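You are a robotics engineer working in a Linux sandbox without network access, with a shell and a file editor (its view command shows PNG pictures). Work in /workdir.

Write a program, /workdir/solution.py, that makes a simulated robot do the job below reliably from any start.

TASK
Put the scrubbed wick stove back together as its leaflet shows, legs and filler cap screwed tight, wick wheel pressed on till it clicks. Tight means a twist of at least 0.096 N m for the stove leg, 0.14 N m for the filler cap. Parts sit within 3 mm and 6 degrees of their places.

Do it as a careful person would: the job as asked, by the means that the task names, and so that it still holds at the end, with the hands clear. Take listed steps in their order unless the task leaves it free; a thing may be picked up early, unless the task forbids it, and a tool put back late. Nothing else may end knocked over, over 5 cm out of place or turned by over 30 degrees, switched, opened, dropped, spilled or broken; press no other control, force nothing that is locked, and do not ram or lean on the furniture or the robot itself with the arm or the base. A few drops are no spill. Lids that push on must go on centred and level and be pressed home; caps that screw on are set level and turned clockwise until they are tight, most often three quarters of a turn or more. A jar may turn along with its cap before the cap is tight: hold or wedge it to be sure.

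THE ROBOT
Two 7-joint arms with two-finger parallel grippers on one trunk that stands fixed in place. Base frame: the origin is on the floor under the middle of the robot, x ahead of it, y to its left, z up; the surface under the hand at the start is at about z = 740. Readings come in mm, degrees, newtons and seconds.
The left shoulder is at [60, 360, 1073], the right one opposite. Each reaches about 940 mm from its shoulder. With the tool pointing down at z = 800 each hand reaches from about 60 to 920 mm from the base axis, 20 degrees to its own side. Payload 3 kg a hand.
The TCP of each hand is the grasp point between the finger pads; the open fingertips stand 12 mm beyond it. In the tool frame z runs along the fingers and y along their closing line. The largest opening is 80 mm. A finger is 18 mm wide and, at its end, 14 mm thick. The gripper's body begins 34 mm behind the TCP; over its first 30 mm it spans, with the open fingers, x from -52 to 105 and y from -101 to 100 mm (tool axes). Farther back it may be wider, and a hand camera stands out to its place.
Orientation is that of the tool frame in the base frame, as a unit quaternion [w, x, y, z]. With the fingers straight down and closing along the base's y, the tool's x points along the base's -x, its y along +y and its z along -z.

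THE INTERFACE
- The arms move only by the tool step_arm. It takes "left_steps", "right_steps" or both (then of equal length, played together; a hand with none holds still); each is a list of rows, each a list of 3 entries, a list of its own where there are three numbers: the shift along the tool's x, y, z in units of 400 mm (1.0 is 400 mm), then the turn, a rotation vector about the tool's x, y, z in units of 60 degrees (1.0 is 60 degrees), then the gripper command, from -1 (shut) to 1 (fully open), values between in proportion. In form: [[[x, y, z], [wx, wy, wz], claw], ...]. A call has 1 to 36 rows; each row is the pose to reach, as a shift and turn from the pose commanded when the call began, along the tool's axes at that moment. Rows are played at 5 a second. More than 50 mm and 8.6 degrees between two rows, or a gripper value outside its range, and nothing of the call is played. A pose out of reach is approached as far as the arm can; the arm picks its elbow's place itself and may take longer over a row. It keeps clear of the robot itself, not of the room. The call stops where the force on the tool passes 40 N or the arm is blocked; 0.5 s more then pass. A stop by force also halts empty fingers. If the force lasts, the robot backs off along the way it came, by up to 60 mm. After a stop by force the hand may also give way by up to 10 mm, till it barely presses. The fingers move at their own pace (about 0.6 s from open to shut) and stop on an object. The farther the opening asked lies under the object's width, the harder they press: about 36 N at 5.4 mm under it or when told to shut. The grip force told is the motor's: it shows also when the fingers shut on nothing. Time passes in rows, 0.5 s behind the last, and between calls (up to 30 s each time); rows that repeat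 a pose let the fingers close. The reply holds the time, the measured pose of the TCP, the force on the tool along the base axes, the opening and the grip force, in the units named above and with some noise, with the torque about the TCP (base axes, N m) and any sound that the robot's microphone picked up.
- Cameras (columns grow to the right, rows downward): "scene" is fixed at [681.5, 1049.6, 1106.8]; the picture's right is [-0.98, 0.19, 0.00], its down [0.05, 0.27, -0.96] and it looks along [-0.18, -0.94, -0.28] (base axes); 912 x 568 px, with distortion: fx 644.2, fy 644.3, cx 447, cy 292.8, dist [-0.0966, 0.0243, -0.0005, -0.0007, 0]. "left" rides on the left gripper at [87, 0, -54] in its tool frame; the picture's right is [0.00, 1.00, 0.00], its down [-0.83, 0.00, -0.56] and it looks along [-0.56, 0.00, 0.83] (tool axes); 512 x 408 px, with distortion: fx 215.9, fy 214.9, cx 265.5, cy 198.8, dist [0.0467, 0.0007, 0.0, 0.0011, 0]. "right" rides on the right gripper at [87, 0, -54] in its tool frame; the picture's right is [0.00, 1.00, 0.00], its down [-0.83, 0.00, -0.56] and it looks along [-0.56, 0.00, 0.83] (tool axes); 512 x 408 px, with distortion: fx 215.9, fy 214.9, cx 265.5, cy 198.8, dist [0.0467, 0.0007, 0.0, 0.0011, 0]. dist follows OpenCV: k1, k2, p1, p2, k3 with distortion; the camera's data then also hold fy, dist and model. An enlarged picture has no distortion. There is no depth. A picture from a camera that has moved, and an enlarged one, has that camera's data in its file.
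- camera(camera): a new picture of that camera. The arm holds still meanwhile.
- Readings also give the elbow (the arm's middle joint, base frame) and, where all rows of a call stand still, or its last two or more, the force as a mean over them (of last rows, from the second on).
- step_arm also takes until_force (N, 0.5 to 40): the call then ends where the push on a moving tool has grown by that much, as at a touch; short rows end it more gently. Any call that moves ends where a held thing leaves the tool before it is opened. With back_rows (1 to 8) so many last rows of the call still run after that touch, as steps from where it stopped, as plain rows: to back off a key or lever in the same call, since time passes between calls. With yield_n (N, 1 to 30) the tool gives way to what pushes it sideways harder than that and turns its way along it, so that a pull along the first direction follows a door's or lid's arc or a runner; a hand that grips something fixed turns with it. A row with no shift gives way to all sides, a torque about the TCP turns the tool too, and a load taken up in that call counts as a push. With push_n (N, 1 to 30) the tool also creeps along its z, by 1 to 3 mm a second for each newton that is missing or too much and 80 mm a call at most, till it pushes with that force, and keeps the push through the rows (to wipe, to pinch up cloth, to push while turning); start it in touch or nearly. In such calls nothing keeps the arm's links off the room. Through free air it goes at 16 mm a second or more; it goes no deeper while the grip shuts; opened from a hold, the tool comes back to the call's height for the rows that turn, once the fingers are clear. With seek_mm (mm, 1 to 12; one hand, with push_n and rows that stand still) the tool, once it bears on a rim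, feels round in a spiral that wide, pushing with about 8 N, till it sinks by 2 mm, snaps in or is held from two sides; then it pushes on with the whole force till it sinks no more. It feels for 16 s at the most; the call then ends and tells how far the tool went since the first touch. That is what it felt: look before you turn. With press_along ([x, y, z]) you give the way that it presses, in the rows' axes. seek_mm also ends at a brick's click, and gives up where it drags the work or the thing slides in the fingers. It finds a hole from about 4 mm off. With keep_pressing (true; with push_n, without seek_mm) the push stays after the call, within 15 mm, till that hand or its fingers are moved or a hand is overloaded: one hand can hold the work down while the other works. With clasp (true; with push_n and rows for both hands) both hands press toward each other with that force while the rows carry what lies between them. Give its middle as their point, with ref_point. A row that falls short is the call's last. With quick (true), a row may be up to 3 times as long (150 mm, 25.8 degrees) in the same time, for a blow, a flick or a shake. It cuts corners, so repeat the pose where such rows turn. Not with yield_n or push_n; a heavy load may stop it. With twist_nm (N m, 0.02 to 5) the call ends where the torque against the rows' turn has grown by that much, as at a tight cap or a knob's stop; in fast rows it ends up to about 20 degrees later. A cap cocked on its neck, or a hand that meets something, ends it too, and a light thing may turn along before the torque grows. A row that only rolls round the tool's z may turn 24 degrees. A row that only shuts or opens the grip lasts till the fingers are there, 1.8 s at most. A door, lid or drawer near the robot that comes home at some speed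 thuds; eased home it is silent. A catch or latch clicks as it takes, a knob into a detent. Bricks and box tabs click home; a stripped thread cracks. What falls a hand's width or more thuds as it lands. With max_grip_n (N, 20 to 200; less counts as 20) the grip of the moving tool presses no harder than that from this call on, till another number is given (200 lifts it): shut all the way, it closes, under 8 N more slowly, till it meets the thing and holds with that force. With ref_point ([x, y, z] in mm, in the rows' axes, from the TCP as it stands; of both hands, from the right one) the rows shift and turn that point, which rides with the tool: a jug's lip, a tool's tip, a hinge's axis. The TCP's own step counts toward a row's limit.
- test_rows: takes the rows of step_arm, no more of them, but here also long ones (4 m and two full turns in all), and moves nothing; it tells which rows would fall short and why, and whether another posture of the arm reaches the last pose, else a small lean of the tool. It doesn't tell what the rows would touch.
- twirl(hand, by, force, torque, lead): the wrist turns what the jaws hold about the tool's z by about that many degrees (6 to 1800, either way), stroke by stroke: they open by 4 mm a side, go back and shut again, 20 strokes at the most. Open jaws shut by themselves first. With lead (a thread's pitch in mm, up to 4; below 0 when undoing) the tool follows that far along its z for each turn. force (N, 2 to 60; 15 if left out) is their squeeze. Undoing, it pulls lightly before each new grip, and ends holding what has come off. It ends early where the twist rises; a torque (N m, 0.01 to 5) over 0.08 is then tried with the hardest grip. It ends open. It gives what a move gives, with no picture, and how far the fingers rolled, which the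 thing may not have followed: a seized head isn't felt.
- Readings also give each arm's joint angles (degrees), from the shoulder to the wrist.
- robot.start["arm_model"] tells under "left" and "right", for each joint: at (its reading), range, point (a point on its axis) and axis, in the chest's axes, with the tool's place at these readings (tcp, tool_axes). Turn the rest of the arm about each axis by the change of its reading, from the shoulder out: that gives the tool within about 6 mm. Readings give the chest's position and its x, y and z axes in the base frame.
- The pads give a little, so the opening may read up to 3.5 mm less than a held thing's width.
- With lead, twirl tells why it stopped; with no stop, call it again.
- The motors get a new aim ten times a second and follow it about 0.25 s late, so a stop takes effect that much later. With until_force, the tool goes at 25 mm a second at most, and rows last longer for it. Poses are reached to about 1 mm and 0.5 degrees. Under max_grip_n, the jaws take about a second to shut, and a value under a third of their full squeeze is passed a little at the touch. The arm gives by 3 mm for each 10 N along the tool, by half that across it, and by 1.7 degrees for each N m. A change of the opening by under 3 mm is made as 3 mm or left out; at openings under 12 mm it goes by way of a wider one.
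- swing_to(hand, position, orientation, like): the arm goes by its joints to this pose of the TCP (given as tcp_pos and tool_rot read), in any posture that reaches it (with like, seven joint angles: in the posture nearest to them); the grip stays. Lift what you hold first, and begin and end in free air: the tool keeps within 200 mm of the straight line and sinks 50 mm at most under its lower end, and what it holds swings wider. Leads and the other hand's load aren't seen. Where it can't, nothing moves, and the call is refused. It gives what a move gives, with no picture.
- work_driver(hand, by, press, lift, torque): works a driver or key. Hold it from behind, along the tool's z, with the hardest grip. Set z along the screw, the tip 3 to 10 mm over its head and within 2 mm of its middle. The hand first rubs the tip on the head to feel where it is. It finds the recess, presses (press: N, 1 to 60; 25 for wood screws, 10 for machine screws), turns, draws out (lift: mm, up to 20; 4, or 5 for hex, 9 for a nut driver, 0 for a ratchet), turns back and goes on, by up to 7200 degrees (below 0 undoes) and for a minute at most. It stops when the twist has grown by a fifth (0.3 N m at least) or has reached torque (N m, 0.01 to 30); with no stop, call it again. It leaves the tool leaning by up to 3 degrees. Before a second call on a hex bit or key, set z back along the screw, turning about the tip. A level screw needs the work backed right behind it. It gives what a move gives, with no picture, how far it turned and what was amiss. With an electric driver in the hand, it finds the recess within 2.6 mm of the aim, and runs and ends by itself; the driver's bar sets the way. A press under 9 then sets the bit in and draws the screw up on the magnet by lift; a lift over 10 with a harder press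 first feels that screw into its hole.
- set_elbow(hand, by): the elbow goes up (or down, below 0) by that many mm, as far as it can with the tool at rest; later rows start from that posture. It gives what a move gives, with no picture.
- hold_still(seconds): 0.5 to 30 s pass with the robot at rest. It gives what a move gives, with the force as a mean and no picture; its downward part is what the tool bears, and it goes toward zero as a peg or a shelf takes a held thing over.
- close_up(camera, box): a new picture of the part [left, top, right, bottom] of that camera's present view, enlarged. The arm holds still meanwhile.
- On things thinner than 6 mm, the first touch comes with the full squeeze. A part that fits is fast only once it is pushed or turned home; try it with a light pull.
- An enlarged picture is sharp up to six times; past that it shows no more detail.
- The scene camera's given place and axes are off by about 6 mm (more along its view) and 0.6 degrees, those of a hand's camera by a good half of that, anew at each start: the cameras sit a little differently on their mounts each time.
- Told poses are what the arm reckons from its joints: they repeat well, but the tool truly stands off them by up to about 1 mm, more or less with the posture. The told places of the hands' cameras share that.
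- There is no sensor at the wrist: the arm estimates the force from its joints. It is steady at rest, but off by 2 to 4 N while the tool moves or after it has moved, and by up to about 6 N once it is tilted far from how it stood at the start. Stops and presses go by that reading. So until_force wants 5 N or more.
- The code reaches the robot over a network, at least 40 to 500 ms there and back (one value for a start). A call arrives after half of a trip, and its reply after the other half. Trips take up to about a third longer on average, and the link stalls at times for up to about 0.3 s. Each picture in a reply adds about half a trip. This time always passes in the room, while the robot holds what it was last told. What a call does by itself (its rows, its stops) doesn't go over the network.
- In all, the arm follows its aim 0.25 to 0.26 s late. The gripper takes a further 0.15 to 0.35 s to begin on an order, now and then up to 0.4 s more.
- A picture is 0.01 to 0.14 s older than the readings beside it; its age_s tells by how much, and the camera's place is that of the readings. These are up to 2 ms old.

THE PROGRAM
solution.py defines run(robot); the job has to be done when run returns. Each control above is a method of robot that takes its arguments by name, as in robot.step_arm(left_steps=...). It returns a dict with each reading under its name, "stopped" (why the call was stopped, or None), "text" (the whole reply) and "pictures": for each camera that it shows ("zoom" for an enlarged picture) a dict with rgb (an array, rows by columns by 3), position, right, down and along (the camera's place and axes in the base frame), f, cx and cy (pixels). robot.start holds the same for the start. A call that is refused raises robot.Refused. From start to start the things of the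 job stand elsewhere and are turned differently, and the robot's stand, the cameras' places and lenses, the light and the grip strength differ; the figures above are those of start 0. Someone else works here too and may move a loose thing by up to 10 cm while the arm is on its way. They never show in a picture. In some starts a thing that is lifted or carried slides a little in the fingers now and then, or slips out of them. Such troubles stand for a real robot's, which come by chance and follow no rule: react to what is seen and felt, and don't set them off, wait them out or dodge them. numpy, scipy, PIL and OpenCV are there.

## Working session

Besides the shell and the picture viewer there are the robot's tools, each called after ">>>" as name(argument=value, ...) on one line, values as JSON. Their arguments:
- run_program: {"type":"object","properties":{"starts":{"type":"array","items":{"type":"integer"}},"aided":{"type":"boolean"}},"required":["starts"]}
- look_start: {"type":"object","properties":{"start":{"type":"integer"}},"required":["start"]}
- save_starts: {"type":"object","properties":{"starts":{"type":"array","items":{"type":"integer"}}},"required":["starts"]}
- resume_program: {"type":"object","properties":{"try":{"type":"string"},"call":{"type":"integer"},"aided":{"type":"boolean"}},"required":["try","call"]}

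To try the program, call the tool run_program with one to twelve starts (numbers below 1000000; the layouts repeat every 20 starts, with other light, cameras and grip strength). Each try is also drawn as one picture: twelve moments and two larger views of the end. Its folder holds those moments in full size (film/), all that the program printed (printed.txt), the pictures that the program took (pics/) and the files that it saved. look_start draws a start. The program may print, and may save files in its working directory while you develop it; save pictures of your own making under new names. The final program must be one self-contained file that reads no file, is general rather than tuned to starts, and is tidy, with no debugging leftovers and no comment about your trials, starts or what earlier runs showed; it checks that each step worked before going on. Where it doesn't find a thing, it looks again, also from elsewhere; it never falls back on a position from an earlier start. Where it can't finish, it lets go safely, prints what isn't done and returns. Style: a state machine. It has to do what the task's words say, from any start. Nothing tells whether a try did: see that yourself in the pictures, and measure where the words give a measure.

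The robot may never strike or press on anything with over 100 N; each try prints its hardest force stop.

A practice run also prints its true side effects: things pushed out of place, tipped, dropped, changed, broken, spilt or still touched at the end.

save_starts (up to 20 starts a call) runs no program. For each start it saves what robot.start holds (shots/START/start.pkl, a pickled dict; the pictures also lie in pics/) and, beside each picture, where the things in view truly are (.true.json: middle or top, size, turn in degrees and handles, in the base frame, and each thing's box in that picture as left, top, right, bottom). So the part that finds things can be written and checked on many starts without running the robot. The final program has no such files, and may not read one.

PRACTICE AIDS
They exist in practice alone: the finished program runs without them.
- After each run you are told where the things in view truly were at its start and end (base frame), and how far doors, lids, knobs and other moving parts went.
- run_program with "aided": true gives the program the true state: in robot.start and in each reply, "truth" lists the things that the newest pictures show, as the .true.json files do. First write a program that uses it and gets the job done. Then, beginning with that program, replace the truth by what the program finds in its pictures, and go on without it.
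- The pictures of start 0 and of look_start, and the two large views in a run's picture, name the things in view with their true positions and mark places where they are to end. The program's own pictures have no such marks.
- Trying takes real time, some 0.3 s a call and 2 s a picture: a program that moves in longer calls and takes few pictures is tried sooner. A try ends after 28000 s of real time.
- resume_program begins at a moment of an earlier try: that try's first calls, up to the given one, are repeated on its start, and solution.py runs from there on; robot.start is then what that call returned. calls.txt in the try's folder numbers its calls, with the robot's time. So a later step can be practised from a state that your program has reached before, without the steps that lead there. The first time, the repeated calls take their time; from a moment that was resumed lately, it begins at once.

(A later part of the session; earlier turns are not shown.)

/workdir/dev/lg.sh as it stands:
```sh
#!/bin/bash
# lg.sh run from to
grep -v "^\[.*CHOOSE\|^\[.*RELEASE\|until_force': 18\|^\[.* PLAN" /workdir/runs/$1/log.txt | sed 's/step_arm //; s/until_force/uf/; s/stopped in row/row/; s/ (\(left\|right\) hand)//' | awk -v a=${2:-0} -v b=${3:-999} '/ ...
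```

```bash
cd /workdir && wc -l src/*.py && cat src/60_job.py
```

```text
   102 src/10_geometry.py
   243 src/20_parts.py
   298 src/30_vision.py
   345 src/32_bench.py
    55 src/35_kinematics.py
   168 src/40_arm.py
   264 src/50_plan.py
   511 src/60_job.py
  1986 total


# -------------------------------------------------------------------------------- state machine


class State(Enum):
    CALIBRATE = auto()
    SURVEY = auto()
    CHOOSE = auto()
    LOCATE = auto()
    PLAN = auto()
    PICK = auto()
    CARRY = auto()
    SEAT = auto()
    FASTEN = auto()
    RELEASE = auto()
    VERIFY = auto()
    RECOVER = auto()
    FINISH = auto()
    DONE = auto()


FIRST_LOOKS = [(540, 30), (460, -120), (460, 200), (640, 0)]                    # in the base frame
CALIBRATION_VIEWS = [(0, 30, 310), (-70, 5, 280), (-110, 0, 200), (0, -15, 290), (60, 0, 200), (50, 15, 270)]
SURVEY_STATIONS = [(-80, 70), (-60, 240), (-80, 410), (-50, 530), (60, 380), (60, 190), (60, 10)]  # from the tank
SURVEY_SHIFTS = [(0, 0), (-35, -70), (45, -40), (-20, 30)]
PARKING_HEIGHT = 1280
FLOOR = 170             # above the mat, where the hand clears even a part that it doesn't know of
SEEN = 0.5              # the share of its edges that must show for a part to be where it is thought
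MOST_TROUBLES = 12      # mishaps and detours for one part


class Assembly:
    """The state machine: each state is a method that returns the next one."""

    def __init__(self, robot):
        self.robot = robot
        self.arms = [Arm(robot, "left"), Arm(robot, "right")]
        self.todo = [replace(step, spots=list(step.spots)) for step in LEAFLET]
        self.tank = self.bench = self.site = self.thing = self.move = None
        self.blocked = None         # the part that another is being moved away from
        self.phantoms = []          # doubtful finds that came to nothing
        self.views = []
        self.holding = False
        self.felt_home = False      # whether the part has clicked, or run down its whole thread
        self.surveys = self.troubles = self.attempts = 0

    def run(self, state=State.CALIBRATE):
        while state is not State.DONE:
            try:
                state = getattr(self, state.name.lower())()
            except (Trouble, self.robot.Refused) as trouble:
                print(f"{state.name.lower()}: {trouble}")
                self.troubles += 1
                state = State.RECOVER if self.troubles < MOST_TROUBLES + 3 else State.FINISH

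    @property
    def step(self):
        return self.todo[0]

    # ----- moving about

    def park(self, arm):
        middle = 0 if self.tank is None else self.tank[1, 3]
        goal = hand_pose((450, middle + arm.sign * 420, PARKING_HEIGHT))
        if np.linalg.norm(goal - arm.tool) > 10:
            self.travel(arm, goal)
            arm.unwind()

    def use(self, arm):
        """Makes an arm the working one; the other gets out of its way."""
        self.park(self.arms[arm is self.arms[0]])
        self.arm = arm

    def way(self, arm, start, goal, load=np.zeros((0, 3))):
        """The poses from over start to over goal; a load, which might slip, is carried low.

        Where that spares the arm a contortion, an empty hand stays low too, or the hand straightens midway.
        """
        if not self.site:
            return [raised(T, max(TABLE_HEIGHT + 320 - T[2, 3], 0)) for T in (start, goal)]
        level, thing = self.bench.level, self.site.thing
        low = level + self.bench.unknown_height() + CLEARANCE
        over = apply(thing.pose, thing.shape.hull)[:, 2].max() + CLEARANCE if thing else low
        pace, floors = (28.0, [low]) if len(load) else (38.0, [level + FLOOR, max(low, over)])
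        direct = [start] + arm.route([goal], pace, start)
        midway = direct[len(direct) // 2]
        straightened = [start] + arm.route([hand_pose(midway[:3, 3], yaw_of(midway)), goal], pace, start)
        ways = []
        for rows, floor in product((direct, straightened), floors):
            ways.append([raised(T, lift) for T, lift in zip(rows, self.site.lifts(arm, rows, load, floor))])
            if not arm.contorts(ways[-1]):
                return ways[-1]
        return ways[0]

    def travel(self, arm, goal, load=np.zeros((0, 3))):
        """Up, across, and slowly down."""
        way = self.way(arm, arm.tool, goal, load)
        arm.go(*way, pace=30.0 if len(load) else 40.0)
        arm.lift_elbow()
        if way[-1][2, 3] > goal[2, 3] + 0.5:
            arm.creep(goal)

    def inspect(self, margin):
        """Two close views of the thing from different sides."""
        views, hull = [], apply(self.thing.pose, self.thing.shape.hull)
        for goal in self.site.viewpoints(self.arm, self.bench.level + FLOOR + 15):
            self.travel(self.arm, goal)
            views.append(self.arm.look(hull, margin))
        return views

    def places(self, step):
        """The places of a step that are still free."""
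        return [self.bench.tank.pose @ pose((*spot, step.height), EZ * step.yaw) for spot in step.spots]

    def nearest_place(self, T):
        return min(enumerate(self.places(self.step)), key=lambda entry: np.linalg.norm((entry[1] - T)[:2, 3]))

    def cut_off(self, thing):
        """Whether the stove will have grown into the way of both arms by the time that a part is due."""
        earlier = list(takewhile(lambda step: step.kind is not thing.kind, self.todo))
        kinds = [step.kind for step in earlier]
        future = [other for other in self.bench.things if other.seated or other.kind not in kinds]
        future += [Thing(step.kind, T) for step in earlier for T in self.places(step)]
        picks = Site(self.bench.holding(future), thing).picks(self.arms, UPRIGHT_PITCHES, anyhow=False)
        return not picks or picks[0][0] > AWKWARD + 1

    # ----- states

    def calibrate(self):
        """Finds the tank, and by it how each camera sits on its hand."""
        for arm in self.arms:
            self.use(arm)
            if arm.calibrated:
                continue
            centre = self.first_look() if self.tank is None else apply(self.tank, EZ * TANK_TOP)
            views, poses = [], []
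            for yaw, pitch, distance in CALIBRATION_VIEWS:
                goals = [arm.aimed(centre, distance, k * yaw * arm.sign, k * pitch) for k in (1, 0.8, 0.6, 0.4, 0)]
                arm.go(next((goal for goal, short in zip(goals, arm.chain.solve(goals)[1])
                             if short < 1 and arm.can_follow([goal])), goals[-1]))
                views.append(arm.look(centre + EZ * 10, 105))
                starts = poses[-1:] or [pose(centre - EZ * TANK_TOP, EZ * turn) for turn in range(0, 60, 8)]
                T, _ = max((slide(views[-1], TANK.shape, T, 24) for T in starts), key=lambda hit: hit[1])
                poses.append(fit(views[-1:], TANK.shape, T, (5, 5, 6, 0.4, 0.4, 4), 3))
                centre = apply(poses[-1], EZ * TANK_TOP)
            mount, tank = calibrate_mount(views, poses)
            if support(views, TANK.shape, tank) < 0.8:
                self.tank = None
                raise Trouble("the views of the tank don't agree")
            arm.mount, arm.calibrated, self.tank = mount, True, tank
        return State.SURVEY

    def first_look(self):
        for x, y in FIRST_LOOKS:
            self.travel(self.arm, self.arm.drawn_in(hand_pose((x, y, 1200), 0, 12)))
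            centre = rough_tank(self.arm.overview(), TABLE_HEIGHT + MAT_THICKNESS + TANK_TOP)
            if centre is not None:
                return centre
        raise Trouble("the tank is not to be seen")

    def survey(self):
        """Finds every loose thing; where some are missing or in doubt, it adds views from elsewhere."""
        views = []
        for _ in range(2):
            views += self.overviews(SURVEY_SHIFTS[self.surveys % len(SURVEY_SHIFTS)])
            self.surveys += 1
            bench = self.bench = self.bench or Bench(self.tank, views)
            loose = [thing for thing in bench.things if not thing.seated]
            bench.things = [thing for thing in bench.things if thing.seated]
            bench.track_stove(views, [], 110)
            for kind, count in STOCK.items():
                count -= sum(thing.kind is kind for thing in bench.things)
                spots = bench.spots(np.clip(kind.shape.radius / 6, 2.5, 4.5))
                hints = [thing.pose for thing in loose if thing.kind is kind]
                found = Search(views, kind, bench, bench.things).find(spots, count, hints) if count else []
                bench.things += sorted((thing for thing in found if thing.likeness > 0.35), key=self.doubt)[:count]
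            self.site = Site(bench)
            if not bench.unaccounted():
                break
        return State.CHOOSE

    def doubt(self, thing):
        """Ranks a find the lower, the more often one like it has come to nothing."""
        letdowns = [old for old in self.phantoms
                    if old.kind is thing.kind and np.linalg.norm(old.middle - thing.middle) < 20]
        return 0.15 * len(letdowns) - thing.likeness

    def overviews(self, shift):
        views = []
        for arm in sorted(self.arms, key=lambda arm: arm is not self.arm):
            self.use(arm)
            arm.aim_jaws(80)
            own = []
            for x, y in np.add(SURVEY_STATIONS, shift):
                level = hand_pose((0, 0, 0), 0, 8)
                eye = self.tank[:3, 3] + (x, np.maximum(arm.sign * y, -480), 400)
                self.travel(arm, arm.drawn_in(placed(level, eye - (level @ arm.mount)[:3, 3])))
                own.append(arm.overview())
            arm.white = white_of(own)
            for view in own:
                view.white = arm.white
            views += own
        return views

    def choose(self):
        """Takes the next part; those that lie go first, as a leaning hand needs room on the stove.

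        Before the tall legs go on, parts that they would cut off are fetched nearer.
        """
        if not self.todo:
            return State.FINISH
        loose = [thing for thing in self.bench.things if thing.kind is self.step.kind and not thing.seated]
        if self.step.kind is LEG and len(self.step.spots) == len(STUDS):
            later = [thing for thing in self.bench.things if thing.kind in [step.kind for step in self.todo[1:]]]
            loose = [thing for thing in later if thing.tries < 2 and self.cut_off(thing)] or loose
        if not loose:
            raise Trouble(f"no {self.step.kind.name} is to be seen")
        self.thing = min(loose, key=lambda part: (part.tries, part.likeness < CLEAR, part.tilt < 45, part.middle[1]))
        self.thing.tries += 1
        self.use(self.arms[int(self.thing.middle[1] < self.bench.tank.pose[1, 3] - 30)])
        return State.LOCATE

    def locate(self):
        """Measures where the part is now."""
        thing = self.thing
        self.site = Site(self.bench, thing)
        self.arm.aim_jaws(80)
        self.views = self.inspect(25)
        search = Search(self.views, thing.kind, self.bench, self.bench.others(thing))
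        best = search.settle(thing.pose)
        if best.likeness < SURE or best.tilt > 5:
            rivals = search.find(grid_over(thing.middle - 24, thing.middle + 24, 2), 1)
            best = search.polish(max([best] + rivals, key=lambda seen: seen.likeness))
        thing.likeness = best.likeness
        if best.likeness < 0.4:
            raise Trouble(f"the {thing.kind.name} is not where it was")
        thing.pose = best.pose
        thing.pose = self.bench.grounded(self.views, thing)
        return State.PLAN

    def plan(self):
        """Chooses arm, grasp and target: the part's place or, failing that, a rest for a better grasp."""
        step, thing, site = self.step, self.thing, self.site
        arms = sorted(self.arms, key=lambda arm: arm is not self.arm)
        blocked, self.blocked = self.blocked, None
        if self.troubles >= MOST_TROUBLES:
            return State.FINISH
        if thing.kind is not step.kind:
            rests = site.rests([90 * (thing.tilt > 45)], away_from=blocked) if blocked or self.cut_off(thing) else []
            self.move = self.first_in_reach(site.plans(arms, rests, PITCHES, False))
            return State.PICK if self.move else State.CHOOSE
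        fellows = [other for other in self.bench.others(thing) if other.kind is thing.kind and not other.seated]
        spared = sum(other.tilt > 45 for other in fellows) if thing.tilt < 45 else 0
        homes = [raised(T @ spin(yaw), step.proud) for T in self.places(step)[:max(len(step.spots) - spared, 1)]
                 for yaw in range(0, 360, step.kind.period or 10)]
        self.move = self.first_in_reach(site.plans(arms, homes, [0] if step.torque else UPRIGHT_PITCHES, True))
        if not self.move or self.move.cost > AWKWARD:
            if any(other.tries < min(thing.tries, 2) for other in fellows):
                return State.CHOOSE
            self.move = self.first_in_reach(site.uprighting(arms) + [self.move] * bool(self.move))
        if not self.move and thing.tilt > 45:
            self.move = self.first_in_reach(site.laying(arms, [] if step.torque else homes))
        if not self.move or (lean_of(self.move.grasp) > thing.tilt + 35 and self.troubles < 4):
            if obstacle := (thing.likeness > CLEAR or self.troubles > 3) and site.obstacle(arms):
                self.thing, self.blocked = obstacle, thing
                self.troubles += 1
                return State.LOCATE
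        if not self.move:
            raise Trouble(f"no way to take the {thing.kind.name}")
        return State.PICK

    def first_in_reach(self, plans):
        """The cheapest plan whose whole way the arm can follow, with ease if there is such a one."""
        plans, makeshift = sorted(plans, key=lambda plan: plan.cost), None
        for _ in range(14):
            if not plans or (makeshift and plans[0].cost > makeshift.cost + DETOUR):
                break
            plan, arm = plans[0], plans[0].arm
            self.use(arm)
            there = self.way(arm, arm.tool, doorstep(plan.grasp, self.thing.kind, plan.origin))
            onward = self.way(arm, plan.grasp, plan.release, apply(plan.held, self.thing.shape.hull))
            if arm.can_follow([*there, plan.grasp, *onward, plan.release]):
                if not (arm.contorts(there) or arm.contorts(onward)):
                    return plan
                makeshift = makeshift or plan
            plans = [other for other in plans if not other.resembles(plan)]
        return makeshift

    def pick(self):
        """Has a last look from just above the part, takes it and lifts it."""
        self.use(self.move.arm)
        self.felt_home = False
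        arm, thing, move = self.arm, self.thing, self.move
        shape, others = thing.shape, self.bench.others(thing)
        hull = apply(thing.pose, shape.hull)
        arm.aim_jaws(move.opening)
        entry = doorstep(move.grasp, thing.kind, thing.pose)
        self.travel(arm, raised(entry, hull[:, 2].max() + 28 - entry[2, 3]))
        view, seen = arm.look(hull, 8), thing.pose
        if len(view.outline(shape, seen, others)[0]) > 0.3 * len(view.outline(shape, seen)[0]) + 20:
            seen = fit([view], shape, seen, (1.5, 1.5, 0, 0, 0, 0), 2.5, pose(thing.middle), others)
            if support([view], shape, seen, others, 0.8) < SEEN - 0.1:
                raise Trouble(f"the {thing.kind.name} has moved")
        entry, grasp = seen @ inverse(thing.pose) @ [entry, move.grasp]
        thing.pose = seen
        arm.creep(placed(entry, (*entry[:2, 3], arm.tool[2, 3] - 8)))
        arm.creep(entry)
        arm.creep(grasp)
        arm.set_jaws(0)
        if not -4 < arm.opening - move.width < 3:
            raise Trouble(f"the jaws shut to {arm.opening:.1f} mm on the {thing.kind.name}")
        move.held = placed(inverse(arm.tool) @ grasp @ move.held, apply(inverse(arm.tool) @ grasp, move.held[:3, 3]))
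        move.held[1, 3] = (inverse(grasp) @ seen)[1, 3]
        if self.in_place():
            if self.step.clicks or self.step.torque and thing.tries < 2:
                move.target, arm.clicked = seen, False
                return State.FASTEN
            if self.step.torque:
                self.unscrew()
        if arm.feel(raised(arm.tool, 25), 18):
            raise Trouble(f"the {thing.kind.name} is stuck")
        self.holding, self.attempts = True, 0
        return State.CARRY

    def in_place(self):
        """Whether the part is on or about one of its places."""
        return np.linalg.norm((self.nearest_place(self.thing.pose)[1] - self.thing.pose)[:3, 3]) < 12

    def unscrew(self):
        """Winds up the wrist, undoes the part by the length of its thread and takes hold of it again."""
        arm, left = self.arm, self.step.turn + 90
        arm.set_jaws(self.move.width + 8)
        arm.go(arm.tool @ spin(arm.joints[6] + 90))
        for _ in range(3):
            if left > 30 and arm.opening > self.move.width + 3:
                left -= arm.twirl(-left, 2 * self.step.torque, self.step.pitch)[0]
        arm.set_jaws(0)

    def load(self):
        return apply(self.move.held, self.thing.shape.surface[::7])

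    def hover(self, margin, gap):
        """The tool pose at which the part hangs a gap above all that is within margin of its target."""
        return raised(self.move.release, gap + max(self.site.rise(self.load(), [self.move.release], margin), 0))

    def carry(self):
        """Brings the part over its target."""
        self.travel(self.arm, self.hover(20, 14), self.load())
        if not self.sight(25) and self.move.homeward:
            raise Trouble("the stove is not where it was")
        return State.SEAT

    def sight(self, reach=0):
        """Measures in one picture how the part sits in the hand and, if it shows, where the stove is."""
        arm, thing, move = self.arm, self.thing, self.move
        shape, tank = thing.shape, self.bench.tank
        around = apply(move.target, circle(0, 0, 10, 45, 8))
        view = arm.look(np.vstack([apply(arm.tool @ move.held, shape.hull), around]), 6)
        held = measure_in_hand(view, thing.kind, move.held, move.grasp)
        if held is None:
            raise Trouble(f"the {thing.kind.name} does not show in the hand")
        move.held, thing.pose = held, view.tool @ held
        before = tank.pose
        shown = move.homeward and self.bench.track_stove([view], [thing], reach)
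        if shown:
            move.target = tank.pose @ inverse(before) @ move.target
        if np.linalg.norm(tank.pose - before) > 3:
            self.site = Site(self.bench, thing)
        return shown

    def seat(self):
        """Lowers the part by feel; where it lands on a rim, the hand feels round for the way in."""
        arm, move = self.arm, self.move
        self.attempts += 1
        arm.creep(placed(move.release, (*move.release[:2, 3], self.hover(20, 14)[2, 3])))
        arm.creep(self.hover(6, 4))
        self.sight()
        arm.creep(self.hover(6, 3))
        fastened = self.move.homeward and (self.step.torque or self.step.clicks)
        arm.clicked = False
        arm.feel(raised(move.release, -self.step.proud if fastened else 0), 7, pace=2.5)
        if self.move.homeward and self.height_left() > 2.5:
            arm.seek(4, 8)
        if self.height_left() < 2.5 or not self.move.homeward:
            return State.FASTEN if fastened else State.RELEASE
        if self.attempts >= 3:
            raise Trouble(f"the {self.thing.kind.name} does not go into its place")
        arm.go(raised(arm.tool, self.hover(20, 14)[2, 3] - arm.tool[2, 3]), pace=8)
        return State.CARRY

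    def height_left(self):
        return (self.arm.tool @ self.move.held - self.move.target)[2, 3]

    def fasten(self):
        """Presses the part on till it clicks, or screws it on till it is tight."""
        arm, step = self.arm, self.step
        self.holding = False
        if step.torque:
            turn = 0
            for _ in range(4):
                rolled, tight = arm.twirl(1440, step.torque, step.pitch)
                turn += rolled
                if tight:
                    self.felt_home = turn > 0.8 * step.turn
                    return State.RELEASE
            raise Trouble(f"the {step.kind.name} does not get tight")
        if not arm.clicked:
            arm.feel(raised(arm.tool, -20), 30, pace=1.0)
        self.let_go()
        if not arm.clicked:
            top = apply(self.nearest_place(self.move.target)[1], EZ * step.kind.shape.height)
            arm.creep(raised(arm.tool, 30))
            arm.aim_jaws(0)
            arm.go(hand_pose(top + EZ * 30, yaw_of(arm.tool)), pace=10)
            arm.feel(raised(arm.tool, -35), 34, pace=1.5)
        if not arm.clicked:
            raise Trouble(f"the {step.kind.name} did not click")
        self.felt_home = True
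        return State.RELEASE

    def let_go(self):
        """Opens the jaws as far as there is room."""
        openings = self.move.width + np.array([12, 8, 5])
        self.arm.set_jaws(next((opening for opening in openings
                                if self.site.rise(finger_points(opening), [self.arm.tool], 1) < 0), openings[-1]))
        self.holding = False

    def release(self):
        """Lets go of the part and lifts the hand off."""
        arm, thing = self.arm, self.thing
        thing.pose = self.move.target
        if self.holding:
            self.let_go()
        away = doorstep(arm.tool, thing.kind, thing.pose, BACKING)
        sinking = away is not arm.tool
        if sinking:
            arm.aim_jaws(arm.opening + 30)
            arm.creep(away)
        arm.creep(raised(arm.tool, 30))
        if self.move.homeward:
            return State.VERIFY
        self.troubles += 1
        return State.SURVEY if sinking else State.LOCATE

    def verify(self):
        """Looks whether the part sits in its place; one that is off is taken again."""
        thing, step, others = self.thing, self.step, self.bench.others(self.thing)
        shape, period = thing.shape, thing.kind.period
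        thing.pose = self.nearest_place(thing.pose)[1]
        self.views = self.inspect(40)
        self.bench.track_stove(self.views, [thing], 25)
        for view in self.views:
            self.bench.anchor(view, [thing])
        index, place = self.nearest_place(thing.pose)
        options = []
        for lift, lean, trust in ((0, 0, 1), (0, 3, 0.88), (5, 3, 0.88), (10, 3, 0.88)):
            T = fit(self.views, shape, raised(place, lift), (3, 3, 3, lean, lean, 3 * bool(period)), 3, screens=others)
            options.append((trust * support(self.views, shape, T, others, 0.8), T))
        share, thing.pose = max(options, key=lambda option: option[0])
        if self.felt_home:
            thing.pose = place
        elif share < SEEN:
            raise Trouble(f"the {thing.kind.name} does not show in its place")
        off = apply(inverse(place), thing.middle) - shape.middle
        gap = max(np.linalg.norm(off[:2]), off[2])
        angle = max(thing.tilt, abs(heading((inverse(place) @ thing.pose)[:3, 0])) * bool(period))
        if gap > min(2.2 + 0.3 * thing.tries, 3) or angle > 5:
            print(f"the {thing.kind.name} is {gap:.1f} mm and {angle:.0f} degrees off")
            thing.tries += 1
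            self.troubles += 1
            return State.PLAN
        thing.pose = place @ pose(off * (0.5, 0.5, 0))
        thing.seated, self.troubles = True, 0
        self.site = Site(self.bench)
        del step.spots[index]
        if not step.spots:
            del self.todo[0]
        return State.CHOOSE

    def recover(self):
        """Gets the hand clear; a part that it still holds goes back to where it was, or straight down."""
        arm, move = self.arm, self.move
        if self.holding and arm.opening > max(move.width - 4, 0.4 * move.width):
            if move.target is not move.origin:
                move.target, move.homeward = move.origin, False
                return State.CARRY
            arm.feel(raised(arm.tool, TABLE_HEIGHT - apply(arm.tool, self.load())[:, 2].min()), 7, pace=2.5)
        if self.thing and not self.thing.seated and self.thing.likeness < CLEAR:
            self.phantoms.append(self.thing)
        self.holding = False
        arm.set_jaws(arm.opening + 6)
        if arm.tool[2, 3] < TABLE_HEIGHT + 300:
            arm.feel(raised(arm.tool, 60), 25)
        if self.troubles >= MOST_TROUBLES:
            return State.FINISH
        return State.SURVEY if all(arm.calibrated for arm in self.arms) else State.CALIBRATE

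    def finish(self):
        """Tells what is left undone and takes both hands away."""
        for step in self.todo:
            print(f"not done: {len(step.spots)} x {step.kind.name}")
        for arm in sorted(self.arms, key=lambda arm: arm is not self.arm):
            with suppress(Trouble, self.robot.Refused):
                self.park(arm)
        return State.DONE


def run(robot):
    Assembly(robot).run()
```

```bash
cd /workdir && cat src/40_arm.py
```

```text
# ------------------------------------------------------------------------------------------ arm


class Trouble(Exception):
    """A step did not go as it should."""


class Arm:
    """One arm with its gripper and its camera."""

    def __init__(self, robot, side):
        self.robot, self.side = robot, side
        self.sign = 1 if side == "left" else -1
        self.chain = Chain(robot.start, side)
        self.lens = robot.start["pictures"][side]
        along = unit([-0.5616, 0, 0.8274])
        self.told_mount = pose((87, 0, -54))
        self.told_mount[:3, :3] = np.column_stack([EY, np.cross(along, EY), along])
        self.mount, self.white = self.told_mount, np.ones(3, np.float32)
        self.calibrated = False
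        self.claw = 1.0
        self.clicked = False
        self.read(robot.start)

    def read(self, reply):
        w, x, y, z = reply[self.side + "_tool_rot"]
        self.tool = pose(reply[self.side + "_tcp_pos"], Rotation.from_quat([x, y, z, w]).as_rotvec(degrees=True))
        self.opening = reply[self.side + "_gripper_width"]
        self.joints = np.array(reply[self.side + "_joint angles"])
        self.force = np.array(reply[self.side + "_contact_force"])
        self.clicked |= bool(re.search("heard:.*(snap|click)", reply["text"]))
        return reply

    def rows(self, poses):
        steps = [inverse(self.tool) @ T for T in poses]
        return {self.side + "_steps": [[(s[:3, 3] / 400).tolist(), (turn_of(s) / 60).tolist(), self.claw]
                                       for s in steps]}

    def play(self, poses, **options):
        """Runs through poses, one row each; returns whether a touch that was asked for ended it."""
        for first in range(0, len(poses), 36):
            stopped = self.read(self.robot.step_arm(**self.rows(poses[first:first + 36]), **options))["stopped"]
            if stopped and "force" in stopped and "until_force" in options:
                return True
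            if stopped:
                raise Trouble(stopped)
        return False

    def unwound(self, T, last_joint):
        """The yaw of a pose, counted on past a half turn as the last joint is."""
        near = heading(T[:3, 3] - self.chain.points[0]) + last_joint * np.sign(self.chain.axes[6, 2])
        return near + wrap(yaw_of(T) - near)

    def route(self, goals, pace=40.0, start=None):
        """Rows through the goals; the hand yaws the way round that its last joint allows."""
        start = self.tool if start is None else start
        joints = self.joints if start is self.tool else self.chain.solve([start])[0][0]
        keys = [np.hstack([start[:3, 3], swing(-EZ, start[:3, 2]), self.unwound(start, joints[6])])]
        for T, joints in zip(goals, self.chain.solve(goals)[0]):
            yaw = keys[-1][6] + wrap(yaw_of(T) - keys[-1][6])
            if abs(yaw - keys[-1][6]) > 10:
                yaw = self.unwound(T, joints[6])
            keys.append(np.hstack([T[:3, 3], swing(-EZ, T[:3, 2]), yaw]))
        rows = []
        for a, b in zip(keys, keys[1:]):
            count = int(max(np.linalg.norm((b - a)[:3]) / pace, np.linalg.norm((b - a)[3:]) / 7)) + 1
            rows += [pose(k[:3], k[3:6]) @ hand_pose((0, 0, 0), k[6]) for k in np.linspace(a, b, count + 1)[1:]]
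        return rows

    def can_follow(self, goals):
        rows = self.route(goals)
        stride = len(rows) // 35 + 1
        return "fall short" not in self.robot.test_rows(**self.rows(rows[::-stride][::-1]))["text"]

    def contorts(self, rows):
        """Whether the arm could follow the rows only by swinging its elbow far out."""
        joints, short = self.chain.solve(rows)
        return short.max() > 25 or abs(np.diff(joints, axis=0)).max() > 60

    def drawn_in(self, goal):
        """The goal, shifted level toward the shoulder as far as it takes to reach it."""
        inward = unit((self.chain.points[0] - goal[:3, 3]) * (1, 1, 0))
        goals = [pose(inward * shift) @ goal for shift in range(0, 300, 20)]
        return goals[np.argmax(self.chain.solve(goals)[1] < 1)]

    def go(self, *goals, pace=40.0):
        self.play(self.route(goals, pace) + [goals[-1]])
        miss = inverse(goals[-1]) @ self.tool
        if np.linalg.norm(miss[:3, 3]) > 8 or np.linalg.norm(turn_of(miss)) > 4:
            raise Trouble(f"the {self.side} arm fell short")

    def feel(self, goal, force, pace=5.0):
        """Goes slowly to the goal; returns whether something pushed back with that force first."""
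        return self.play(self.route([goal], pace) + [goal], until_force=force)

    def creep(self, goal):
        """Goes slowly to a goal with nothing in the way."""
        if self.feel(goal, 12, 5.0 if lean_of(goal) < 35 else 2.5):
            raise Trouble(f"the {self.side} hand met something")

    def seek(self, reach, force):
        """Presses straight down and feels round for a way in."""
        self.read(self.robot.step_arm(**self.rows([self.tool] * 3), push_n=force, seek_mm=reach,
                                      press_along=(-self.tool[2, :3]).tolist()))

    def lift_elbow(self):
        """Raises the elbow, which swings out little by little as the arm follows rows."""
        postures = np.vstack([self.joints, self.chain.solve([self.tool])[0]])
        now, easy = self.chain.forward(postures)[1][:, 3]
        if np.linalg.norm(easy - now) > 40 and easy[2] > now[2]:
            self.read(self.robot.set_elbow(hand=self.side, by=float(easy[2] - now[2] + 5)))

    def unwind(self):
        """Goes by the joints into the easiest posture; the tool needs free air for it."""
        easy = self.chain.solve([self.tool])[0][0]
        if abs(easy - self.joints).max() > 25:
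            x, y, z, w = Rotation.from_matrix(self.tool[:3, :3]).as_quat()
            self.read(self.robot.swing_to(hand=self.side, position=self.tool[:3, 3].tolist(),
                                          orientation=[w, x, y, z], like=easy.tolist()))

    def twirl(self, angle, torque, pitch):
        """Turns what the jaws hold along a thread; returns how far, and whether the twist rose to the torque."""
        reply = self.robot.twirl(hand=self.side, by=angle, force=15, torque=torque, lead=pitch * np.sign(angle))
        self.read(reply)
        self.aim_jaws(self.opening)
        return abs(float(re.search(r"rolled: (\S+)", reply["text"])[1])), "torque asked" in (reply["stopped"] or "")

    def aim_jaws(self, opening):
        """Sets the opening that the next rows ask for."""
        self.claw = float(np.clip(opening / 40 - 1, -1, 1))

    def set_jaws(self, opening):
        self.aim_jaws(opening)
        self.play([self.tool] * 4)

    def aimed(self, point, distance, yaw, pitch):
        """The tool pose that puts the point in the middle of the picture."""
        T = hand_pose((0, 0, 0), yaw, pitch)
        return placed(T, point - apply(T @ self.mount, EZ * distance))

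    def shoot(self, box):
        height, width = self.lens["rgb"].shape[:2]
        box = np.clip(np.round(box), 0, (width, height, width, height)).astype(int).tolist()
        picture = self.robot.close_up(camera=self.side, box=box)["pictures"]["zoom"]
        axes = np.column_stack([picture["right"], picture["down"], picture["along"]])
        tool = self.tool.copy()
        tool[:3, :3] = Rotation.from_matrix(axes @ self.told_mount[:3, :3].T).as_matrix()
        return View(picture, tool, self.mount, self.opening, self.white)

    def overview(self):
        """The widest picture that the fingers stay out of."""
        f, cx, cy = self.lens["f"], self.lens["cx"], self.lens["cy"]
        return self.shoot((cx - 0.78 * f, cy - 0.92 * f, cx + 0.78 * f, cy + 0.32 * f))

    def look(self, points, margin):
        """An enlarged picture that holds the points and margin mm around them."""
        q = apply(inverse(self.tool @ self.mount), np.atleast_2d(points))
        flat = q[:, :2] / np.maximum(q[:, 2:], 10)
        flat *= 1 + self.lens["dist"][0] * (flat ** 2).sum(1, keepdims=True)
        pixels = self.lens["f"] * flat + (self.lens["cx"], self.lens["cy"])
        border = margin * self.lens["f"] / np.maximum(q[:, 2:], 10)
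        size = np.array(self.lens["rgb"].shape[1::-1])
        low, high = np.clip((pixels - border).min(0), 0, size), np.clip((pixels + border).max(0), 0, size)
        half = size * max(((high - low) / size).max(), 1 / 6) / 2
        middle = np.clip((low + high) / 2, half, size - half)
        return self.shoot(np.concatenate([middle - half, middle + half]))
```

```bash
cd /workdir && W=400 dev/lg.sh 025_start211 108 124; echo; grep -n "#11[5-9]\b" -A6 runs/025_start211/all.txt | cut -c1-700 | head -120; ls runs/025_start211 runs/025_start211/pics | head -60
```

```text
[109] #506 t1219 r2020 LOCATE leg
    #507 {} p[379.8, 351.7, 974.5] F[-0.5, 1.3, 0.7] w79.8 stops so far: 1, the hardest at 71 N
    #509 {} p[409.1, 362.3, 975.0] F[-1.8, -0.2, -0.2] w79.8 stops so far: 1, the hardest at 71 N
    at [396.02 350.87 822.8 ] by [-0.47 -0.87  1.29] tilt 0.0 like 0.76 9s
    left cost 5.5 yaw -55>-50 lean 0>0 home True -> PICK
[111] #511 t1228 r2029 PICK leg
    #512 {} p[396.1, 351.4, 932.5] F[-1.1, 0.3, -0.4] w27.5 stops so far: 1, the hardest at 71 N
    #513 {'uf': 12} p[396.4, 350.8, 923.4] F[-1.4, 0.6, 0.5] w27.5 stops so far: 1, the hardest at 71 N
    #515 {'uf': 12} p[395.5, 351.0, 915.7] F[-1.5, 0.4, -1.0] w27.5 stops so far: 1, the hardest at 71 N
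    #516 {'uf': 12} p[395.2, 350.9, 876.1] F[-1.3, 0.0, 1.1] w27.5 stops so far: 1, the hardest at 71 N
    #517 {'uf': 12} p[396.0, 351.7, 876.2] F[-0.6, -0.8, -0.4] w27.5 stops so far: 1, the hardest at 71 N
    #518 {} p[396.0, 351.7, 875.4] F[-1.3, -0.4, 0.1] w17.9 stops so far: 1, the hardest at 71 N
    last look [-0.44  0.27 -0.  ] width 17.9 joints [ -1. -17.   3. 167.   1.  30. -54.]
[112] #519 t1244 r2048 CARRY leg
    #520 {} p[408.3, -83.9, 980.5] F[-1.9, -0.1, -0.2] w17.9 stops so far: 1, the hardest at 71 N
    #521 {'uf': 12} p[408.1, -82.7, 966.3] F[-1.5, -0.6, -0.8] w17.9 stops so far: 1, the hardest at 71 N
    #522 in hand: shift [-0.8   0.05  0.09] turn [ 0.03 -0.14 -0.  ] support 0.94
    stove True [ 0.98 -0.84] yaw 0.45 support 0.94
[113] #522 t1251 r2057 SEAT leg
    #523 {'uf': 12} p[409.8, -83.7, 965.7] F[-0.4, 1.1, -0.7] w17.9 stops so far: 1, the hardest at 71 N
    #524 {'uf': 12} p[409.8, -84.5, 942.4] F[-1.8, 0.2, -1.0] w17.9 stops so far: 1, the hardest at 71 N
    #525 in hand: shift [-0.11 -0.05  0.12] turn [0.01 0.08 0.  ] support 0.97
    stove True [-0.12  0.01] yaw 0.50 support 0.94
    #526 {'uf': 12} p[409.5, -83.5, 940.9] F[-0.3, -1.0, 0.0] w17.9 stops so far: 1, the hardest at 71 N
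    #527 {'uf': 7} p[409.6, -84.0, 931.4] F[-0.1, 0.5, -0.1] w17.9 stops so far: 1, the hardest at 71 N | row 7: touch
    left -2.7 side [-0.41  0.09] F [-0.1  0.5 -0.1]
[114] #527 t1258 r2071 FASTEN leg
    #528 twirl {'hand': 'left', 'by': 1440, 'force': 15, 'torque': 0.14, 'lead': 1} p[410.2, -85.1, 930.7] F[-2.1, -0.6, -1.7] w28.6 stops so far: 1, the hardest at 71 N | fingers rolled: 1130.0 | strokes: 7
    #529 twirl {'hand': 'left', 'by': 1440, 'force': 15, 'torque': 0.14, 'lead': 1} p[409.6, -85.0, 930.2] F[-0.4, -0.1, -0.8] w28.4 stops so far: 1, the hardest at 71 N | fingers rolled: 286.0 | strokes: 4 | stopped: the twist at the wrist rose to the torque asked for
    left -3.9 side [-0.66 -0.97] F [-0.4 -0.1 -0.8]
    #530 {'uf': 12} p[409.6, -85.6, 959.7] F[-1.8, 0.8, 0.0] w28.4 stops so far: 1, the hardest at 71 N
[116] #530 t1358 r2326 VERIFY leg
    #531 {} p[467.5, -63.0, 1017.2] F[-2.0, -0.5, -0.6] w28.4 stops so far: 1, the hardest at 71 N
    #532 set_elbow {'hand': 'left', 'by': 9.71} p[467.3, -63.1, 1017.1] F[-2.1, -0.4, -0.6] w28.4 stops so far: 1, the hardest at 71 N
    #534 {} p[406.9, -68.3, 1027.6] F[-0.3, -0.4, -0.1] w28.4 stops so far: 1, the hardest at 71 N
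    stove True [0.14 0.07] yaw 0.64 support 0.94
    sits [-44.92 -77.84  52.54] tilt 0.0 support 0.94 CHOOSE
[118] #535 t1365 r2333 LOCATE leg
    #536 {} p[426.5, 455.0, 962.3] F[-1.6, -0.8, 0.2] w80.0 stops so far: 1, the hardest at 71 N
    #538 {} p[382.9, 412.1, 974.7] F[-0.5, -0.5, -0.5] w80.0 stops so far: 1, the hardest at 71 N
    at [395.68 401.43 822.8 ] by [-0.47 -0.29  0.9 ] tilt 0.0 like 0.77 8s
    left cost 6.0 yaw -23>-19 lean 0>0 home True -> PICK
[120] #540 t1375 r2342 PICK leg
    #541 {} p[395.6, 401.4, 932.2] F[-1.7, 0.8, -0.2] w27.6 stops so far: 1, the hardest at 71 N
    #542 {'uf': 12} p[395.6, 401.3, 923.7] F[-0.6, -0.9, 0.4] w27.6 stops so far: 1, the hardest at 71 N
    #544 {'uf': 12} p[395.8, 401.2, 915.7] F[-0.6, -0.5, -0.5] w27.6 stops so far: 1, the hardest at 71 N
    #545 {'uf': 12} p[395.6, 401.0, 875.6] F[-1.1, 0.8, 0.9] w27.6 stops so far: 1, the hardest at 71 N
    #546 {'uf': 12} p[395.6, 401.0, 875.7] F[-0.6, -1.0, -0.2] w27.6 stops so far: 1, the hardest at 71 N
    #547 {} p[395.6, 401.0, 875.6] F[-0.8, -1.0, -0.2] w17.8 stops so far: 1, the hardest at 71 N
    last look [-0.04 -0.45 -0.  ] width 17.8 joints [-16. -17.  11. 167.   6.  30. -34.]
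[121] #548 t1389 r2359 CARRY leg
    #549 {} p[407.8, 72.0, 973.9] F[-2.1, 0.6, -0.9] w17.8 stops so far: 1, the hardest at 71 N
    #550 {'uf': 12} p[408.7, 71.2, 966.1] F[0.3, 0.8, 0.5] w17.8 stops so far: 1, the hardest at 71 N
    #551 in hand: shift [ 0.   -0.48  0.53] turn [0.19 0.07 0.  ] support 0.96
    stove True [0.17 0.3 ] yaw 0.60 support 0.87
[122] #551 t1394 r2366 SEAT leg
    #552 {'uf': 12} p[408.7, 71.2, 966.1] F[0.3, 0.8, 0.5] w17.8 stops so far: 1, the hardest at 71 N
    #553 {'uf': 12} p[408.8, 71.9, 943.3] F[-1.5, -0.7, -1.1] w17.8 stops so far: 1, the hardest at 71 N
    #554 in hand: shift [0.54 0.01 0.11] turn [0.   0.33 0.  ] support 0.95
    stove True [-0.38 -0.18] yaw 0.57 support 0.85
    #555 {'uf': 12} p[408.9, 71.9, 942.5] F[-0.5, 0.3, -1.4] w17.8 stops so far: 1, the hardest at 71 N
    #556 {'uf': 7} p[408.0, 71.8, 931.7] F[-1.2, 0.0, 0.3] w17.8 stops so far: 1, the hardest at 71 N | row 6: touch
    left -3.0 side [-0.63  0.46] F [-1.2  0.   0.3]
[123] #556 t1401 r2377 FASTEN leg
    #557 twirl {'hand': 'left', 'by': 1440, 'force': 15, 'torque': 0.14, 'lead': 1} p[407.9, 72.2, 929.4] F[-0.9, 0.7, -0.3] w28.7 stops so far: 1, the hardest at 71 N | fingers rolled: 1100.0 | strokes: 7
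    #558 twirl {'hand': 'left', 'by': 1440, 'force': 15, 'torque': 0.14, 'lead': 1} p[407.9, 72.5, 929.0] F[-1.2, 0.5, -1.1] w28.4 stops so far: 1, the hardest at 71 N | fingers rolled: 312.0 | strokes: 4 | stopped: the twist at the wrist rose to the torque asked for
    left -5.7 side [-1.28  0.24] F [-1.2  0.5 -1.1]
    #559 {'uf': 12} p[407.8, 72.7, 958.8] F[-0.7, 0.1, -1.2] w28.4 stops so far: 1, the hardest at 71 N

runs/025_start211:
all.txt
calls.txt
film
film.png
log.txt
meta.pkl
pics
printed.txt
solution.py

runs/025_start211/pics:
000_left.json
000_left.png
000_right.json
000_right.png
000_scene.json
000_scene.png
005_zoom.json
005_zoom.png
008_zoom.json
008_zoom.png
012_zoom.json
012_zoom.png
015_zoom.json
015_zoom.png
019_zoom.json
019_zoom.png
022_zoom.json
022_zoom.png
026_zoom.json
026_zoom.png
031_zoom.json
031_zoom.png
034_zoom.json
034_zoom.png
038_zoom.json
038_zoom.png
042_zoom.json
042_zoom.png
045_zoom.json
045_zoom.png
049_zoom.json
049_zoom.png
051_zoom.json
051_zoom.png
054_zoom.json
054_zoom.png
056_zoom.json
056_zoom.png
058_zoom.json
058_zoom.png
061_zoom.json
061_zoom.png
063_zoom.json
063_zoom.png
066_zoom.json
066_zoom.png
070_zoom.json
070_zoom.png
```

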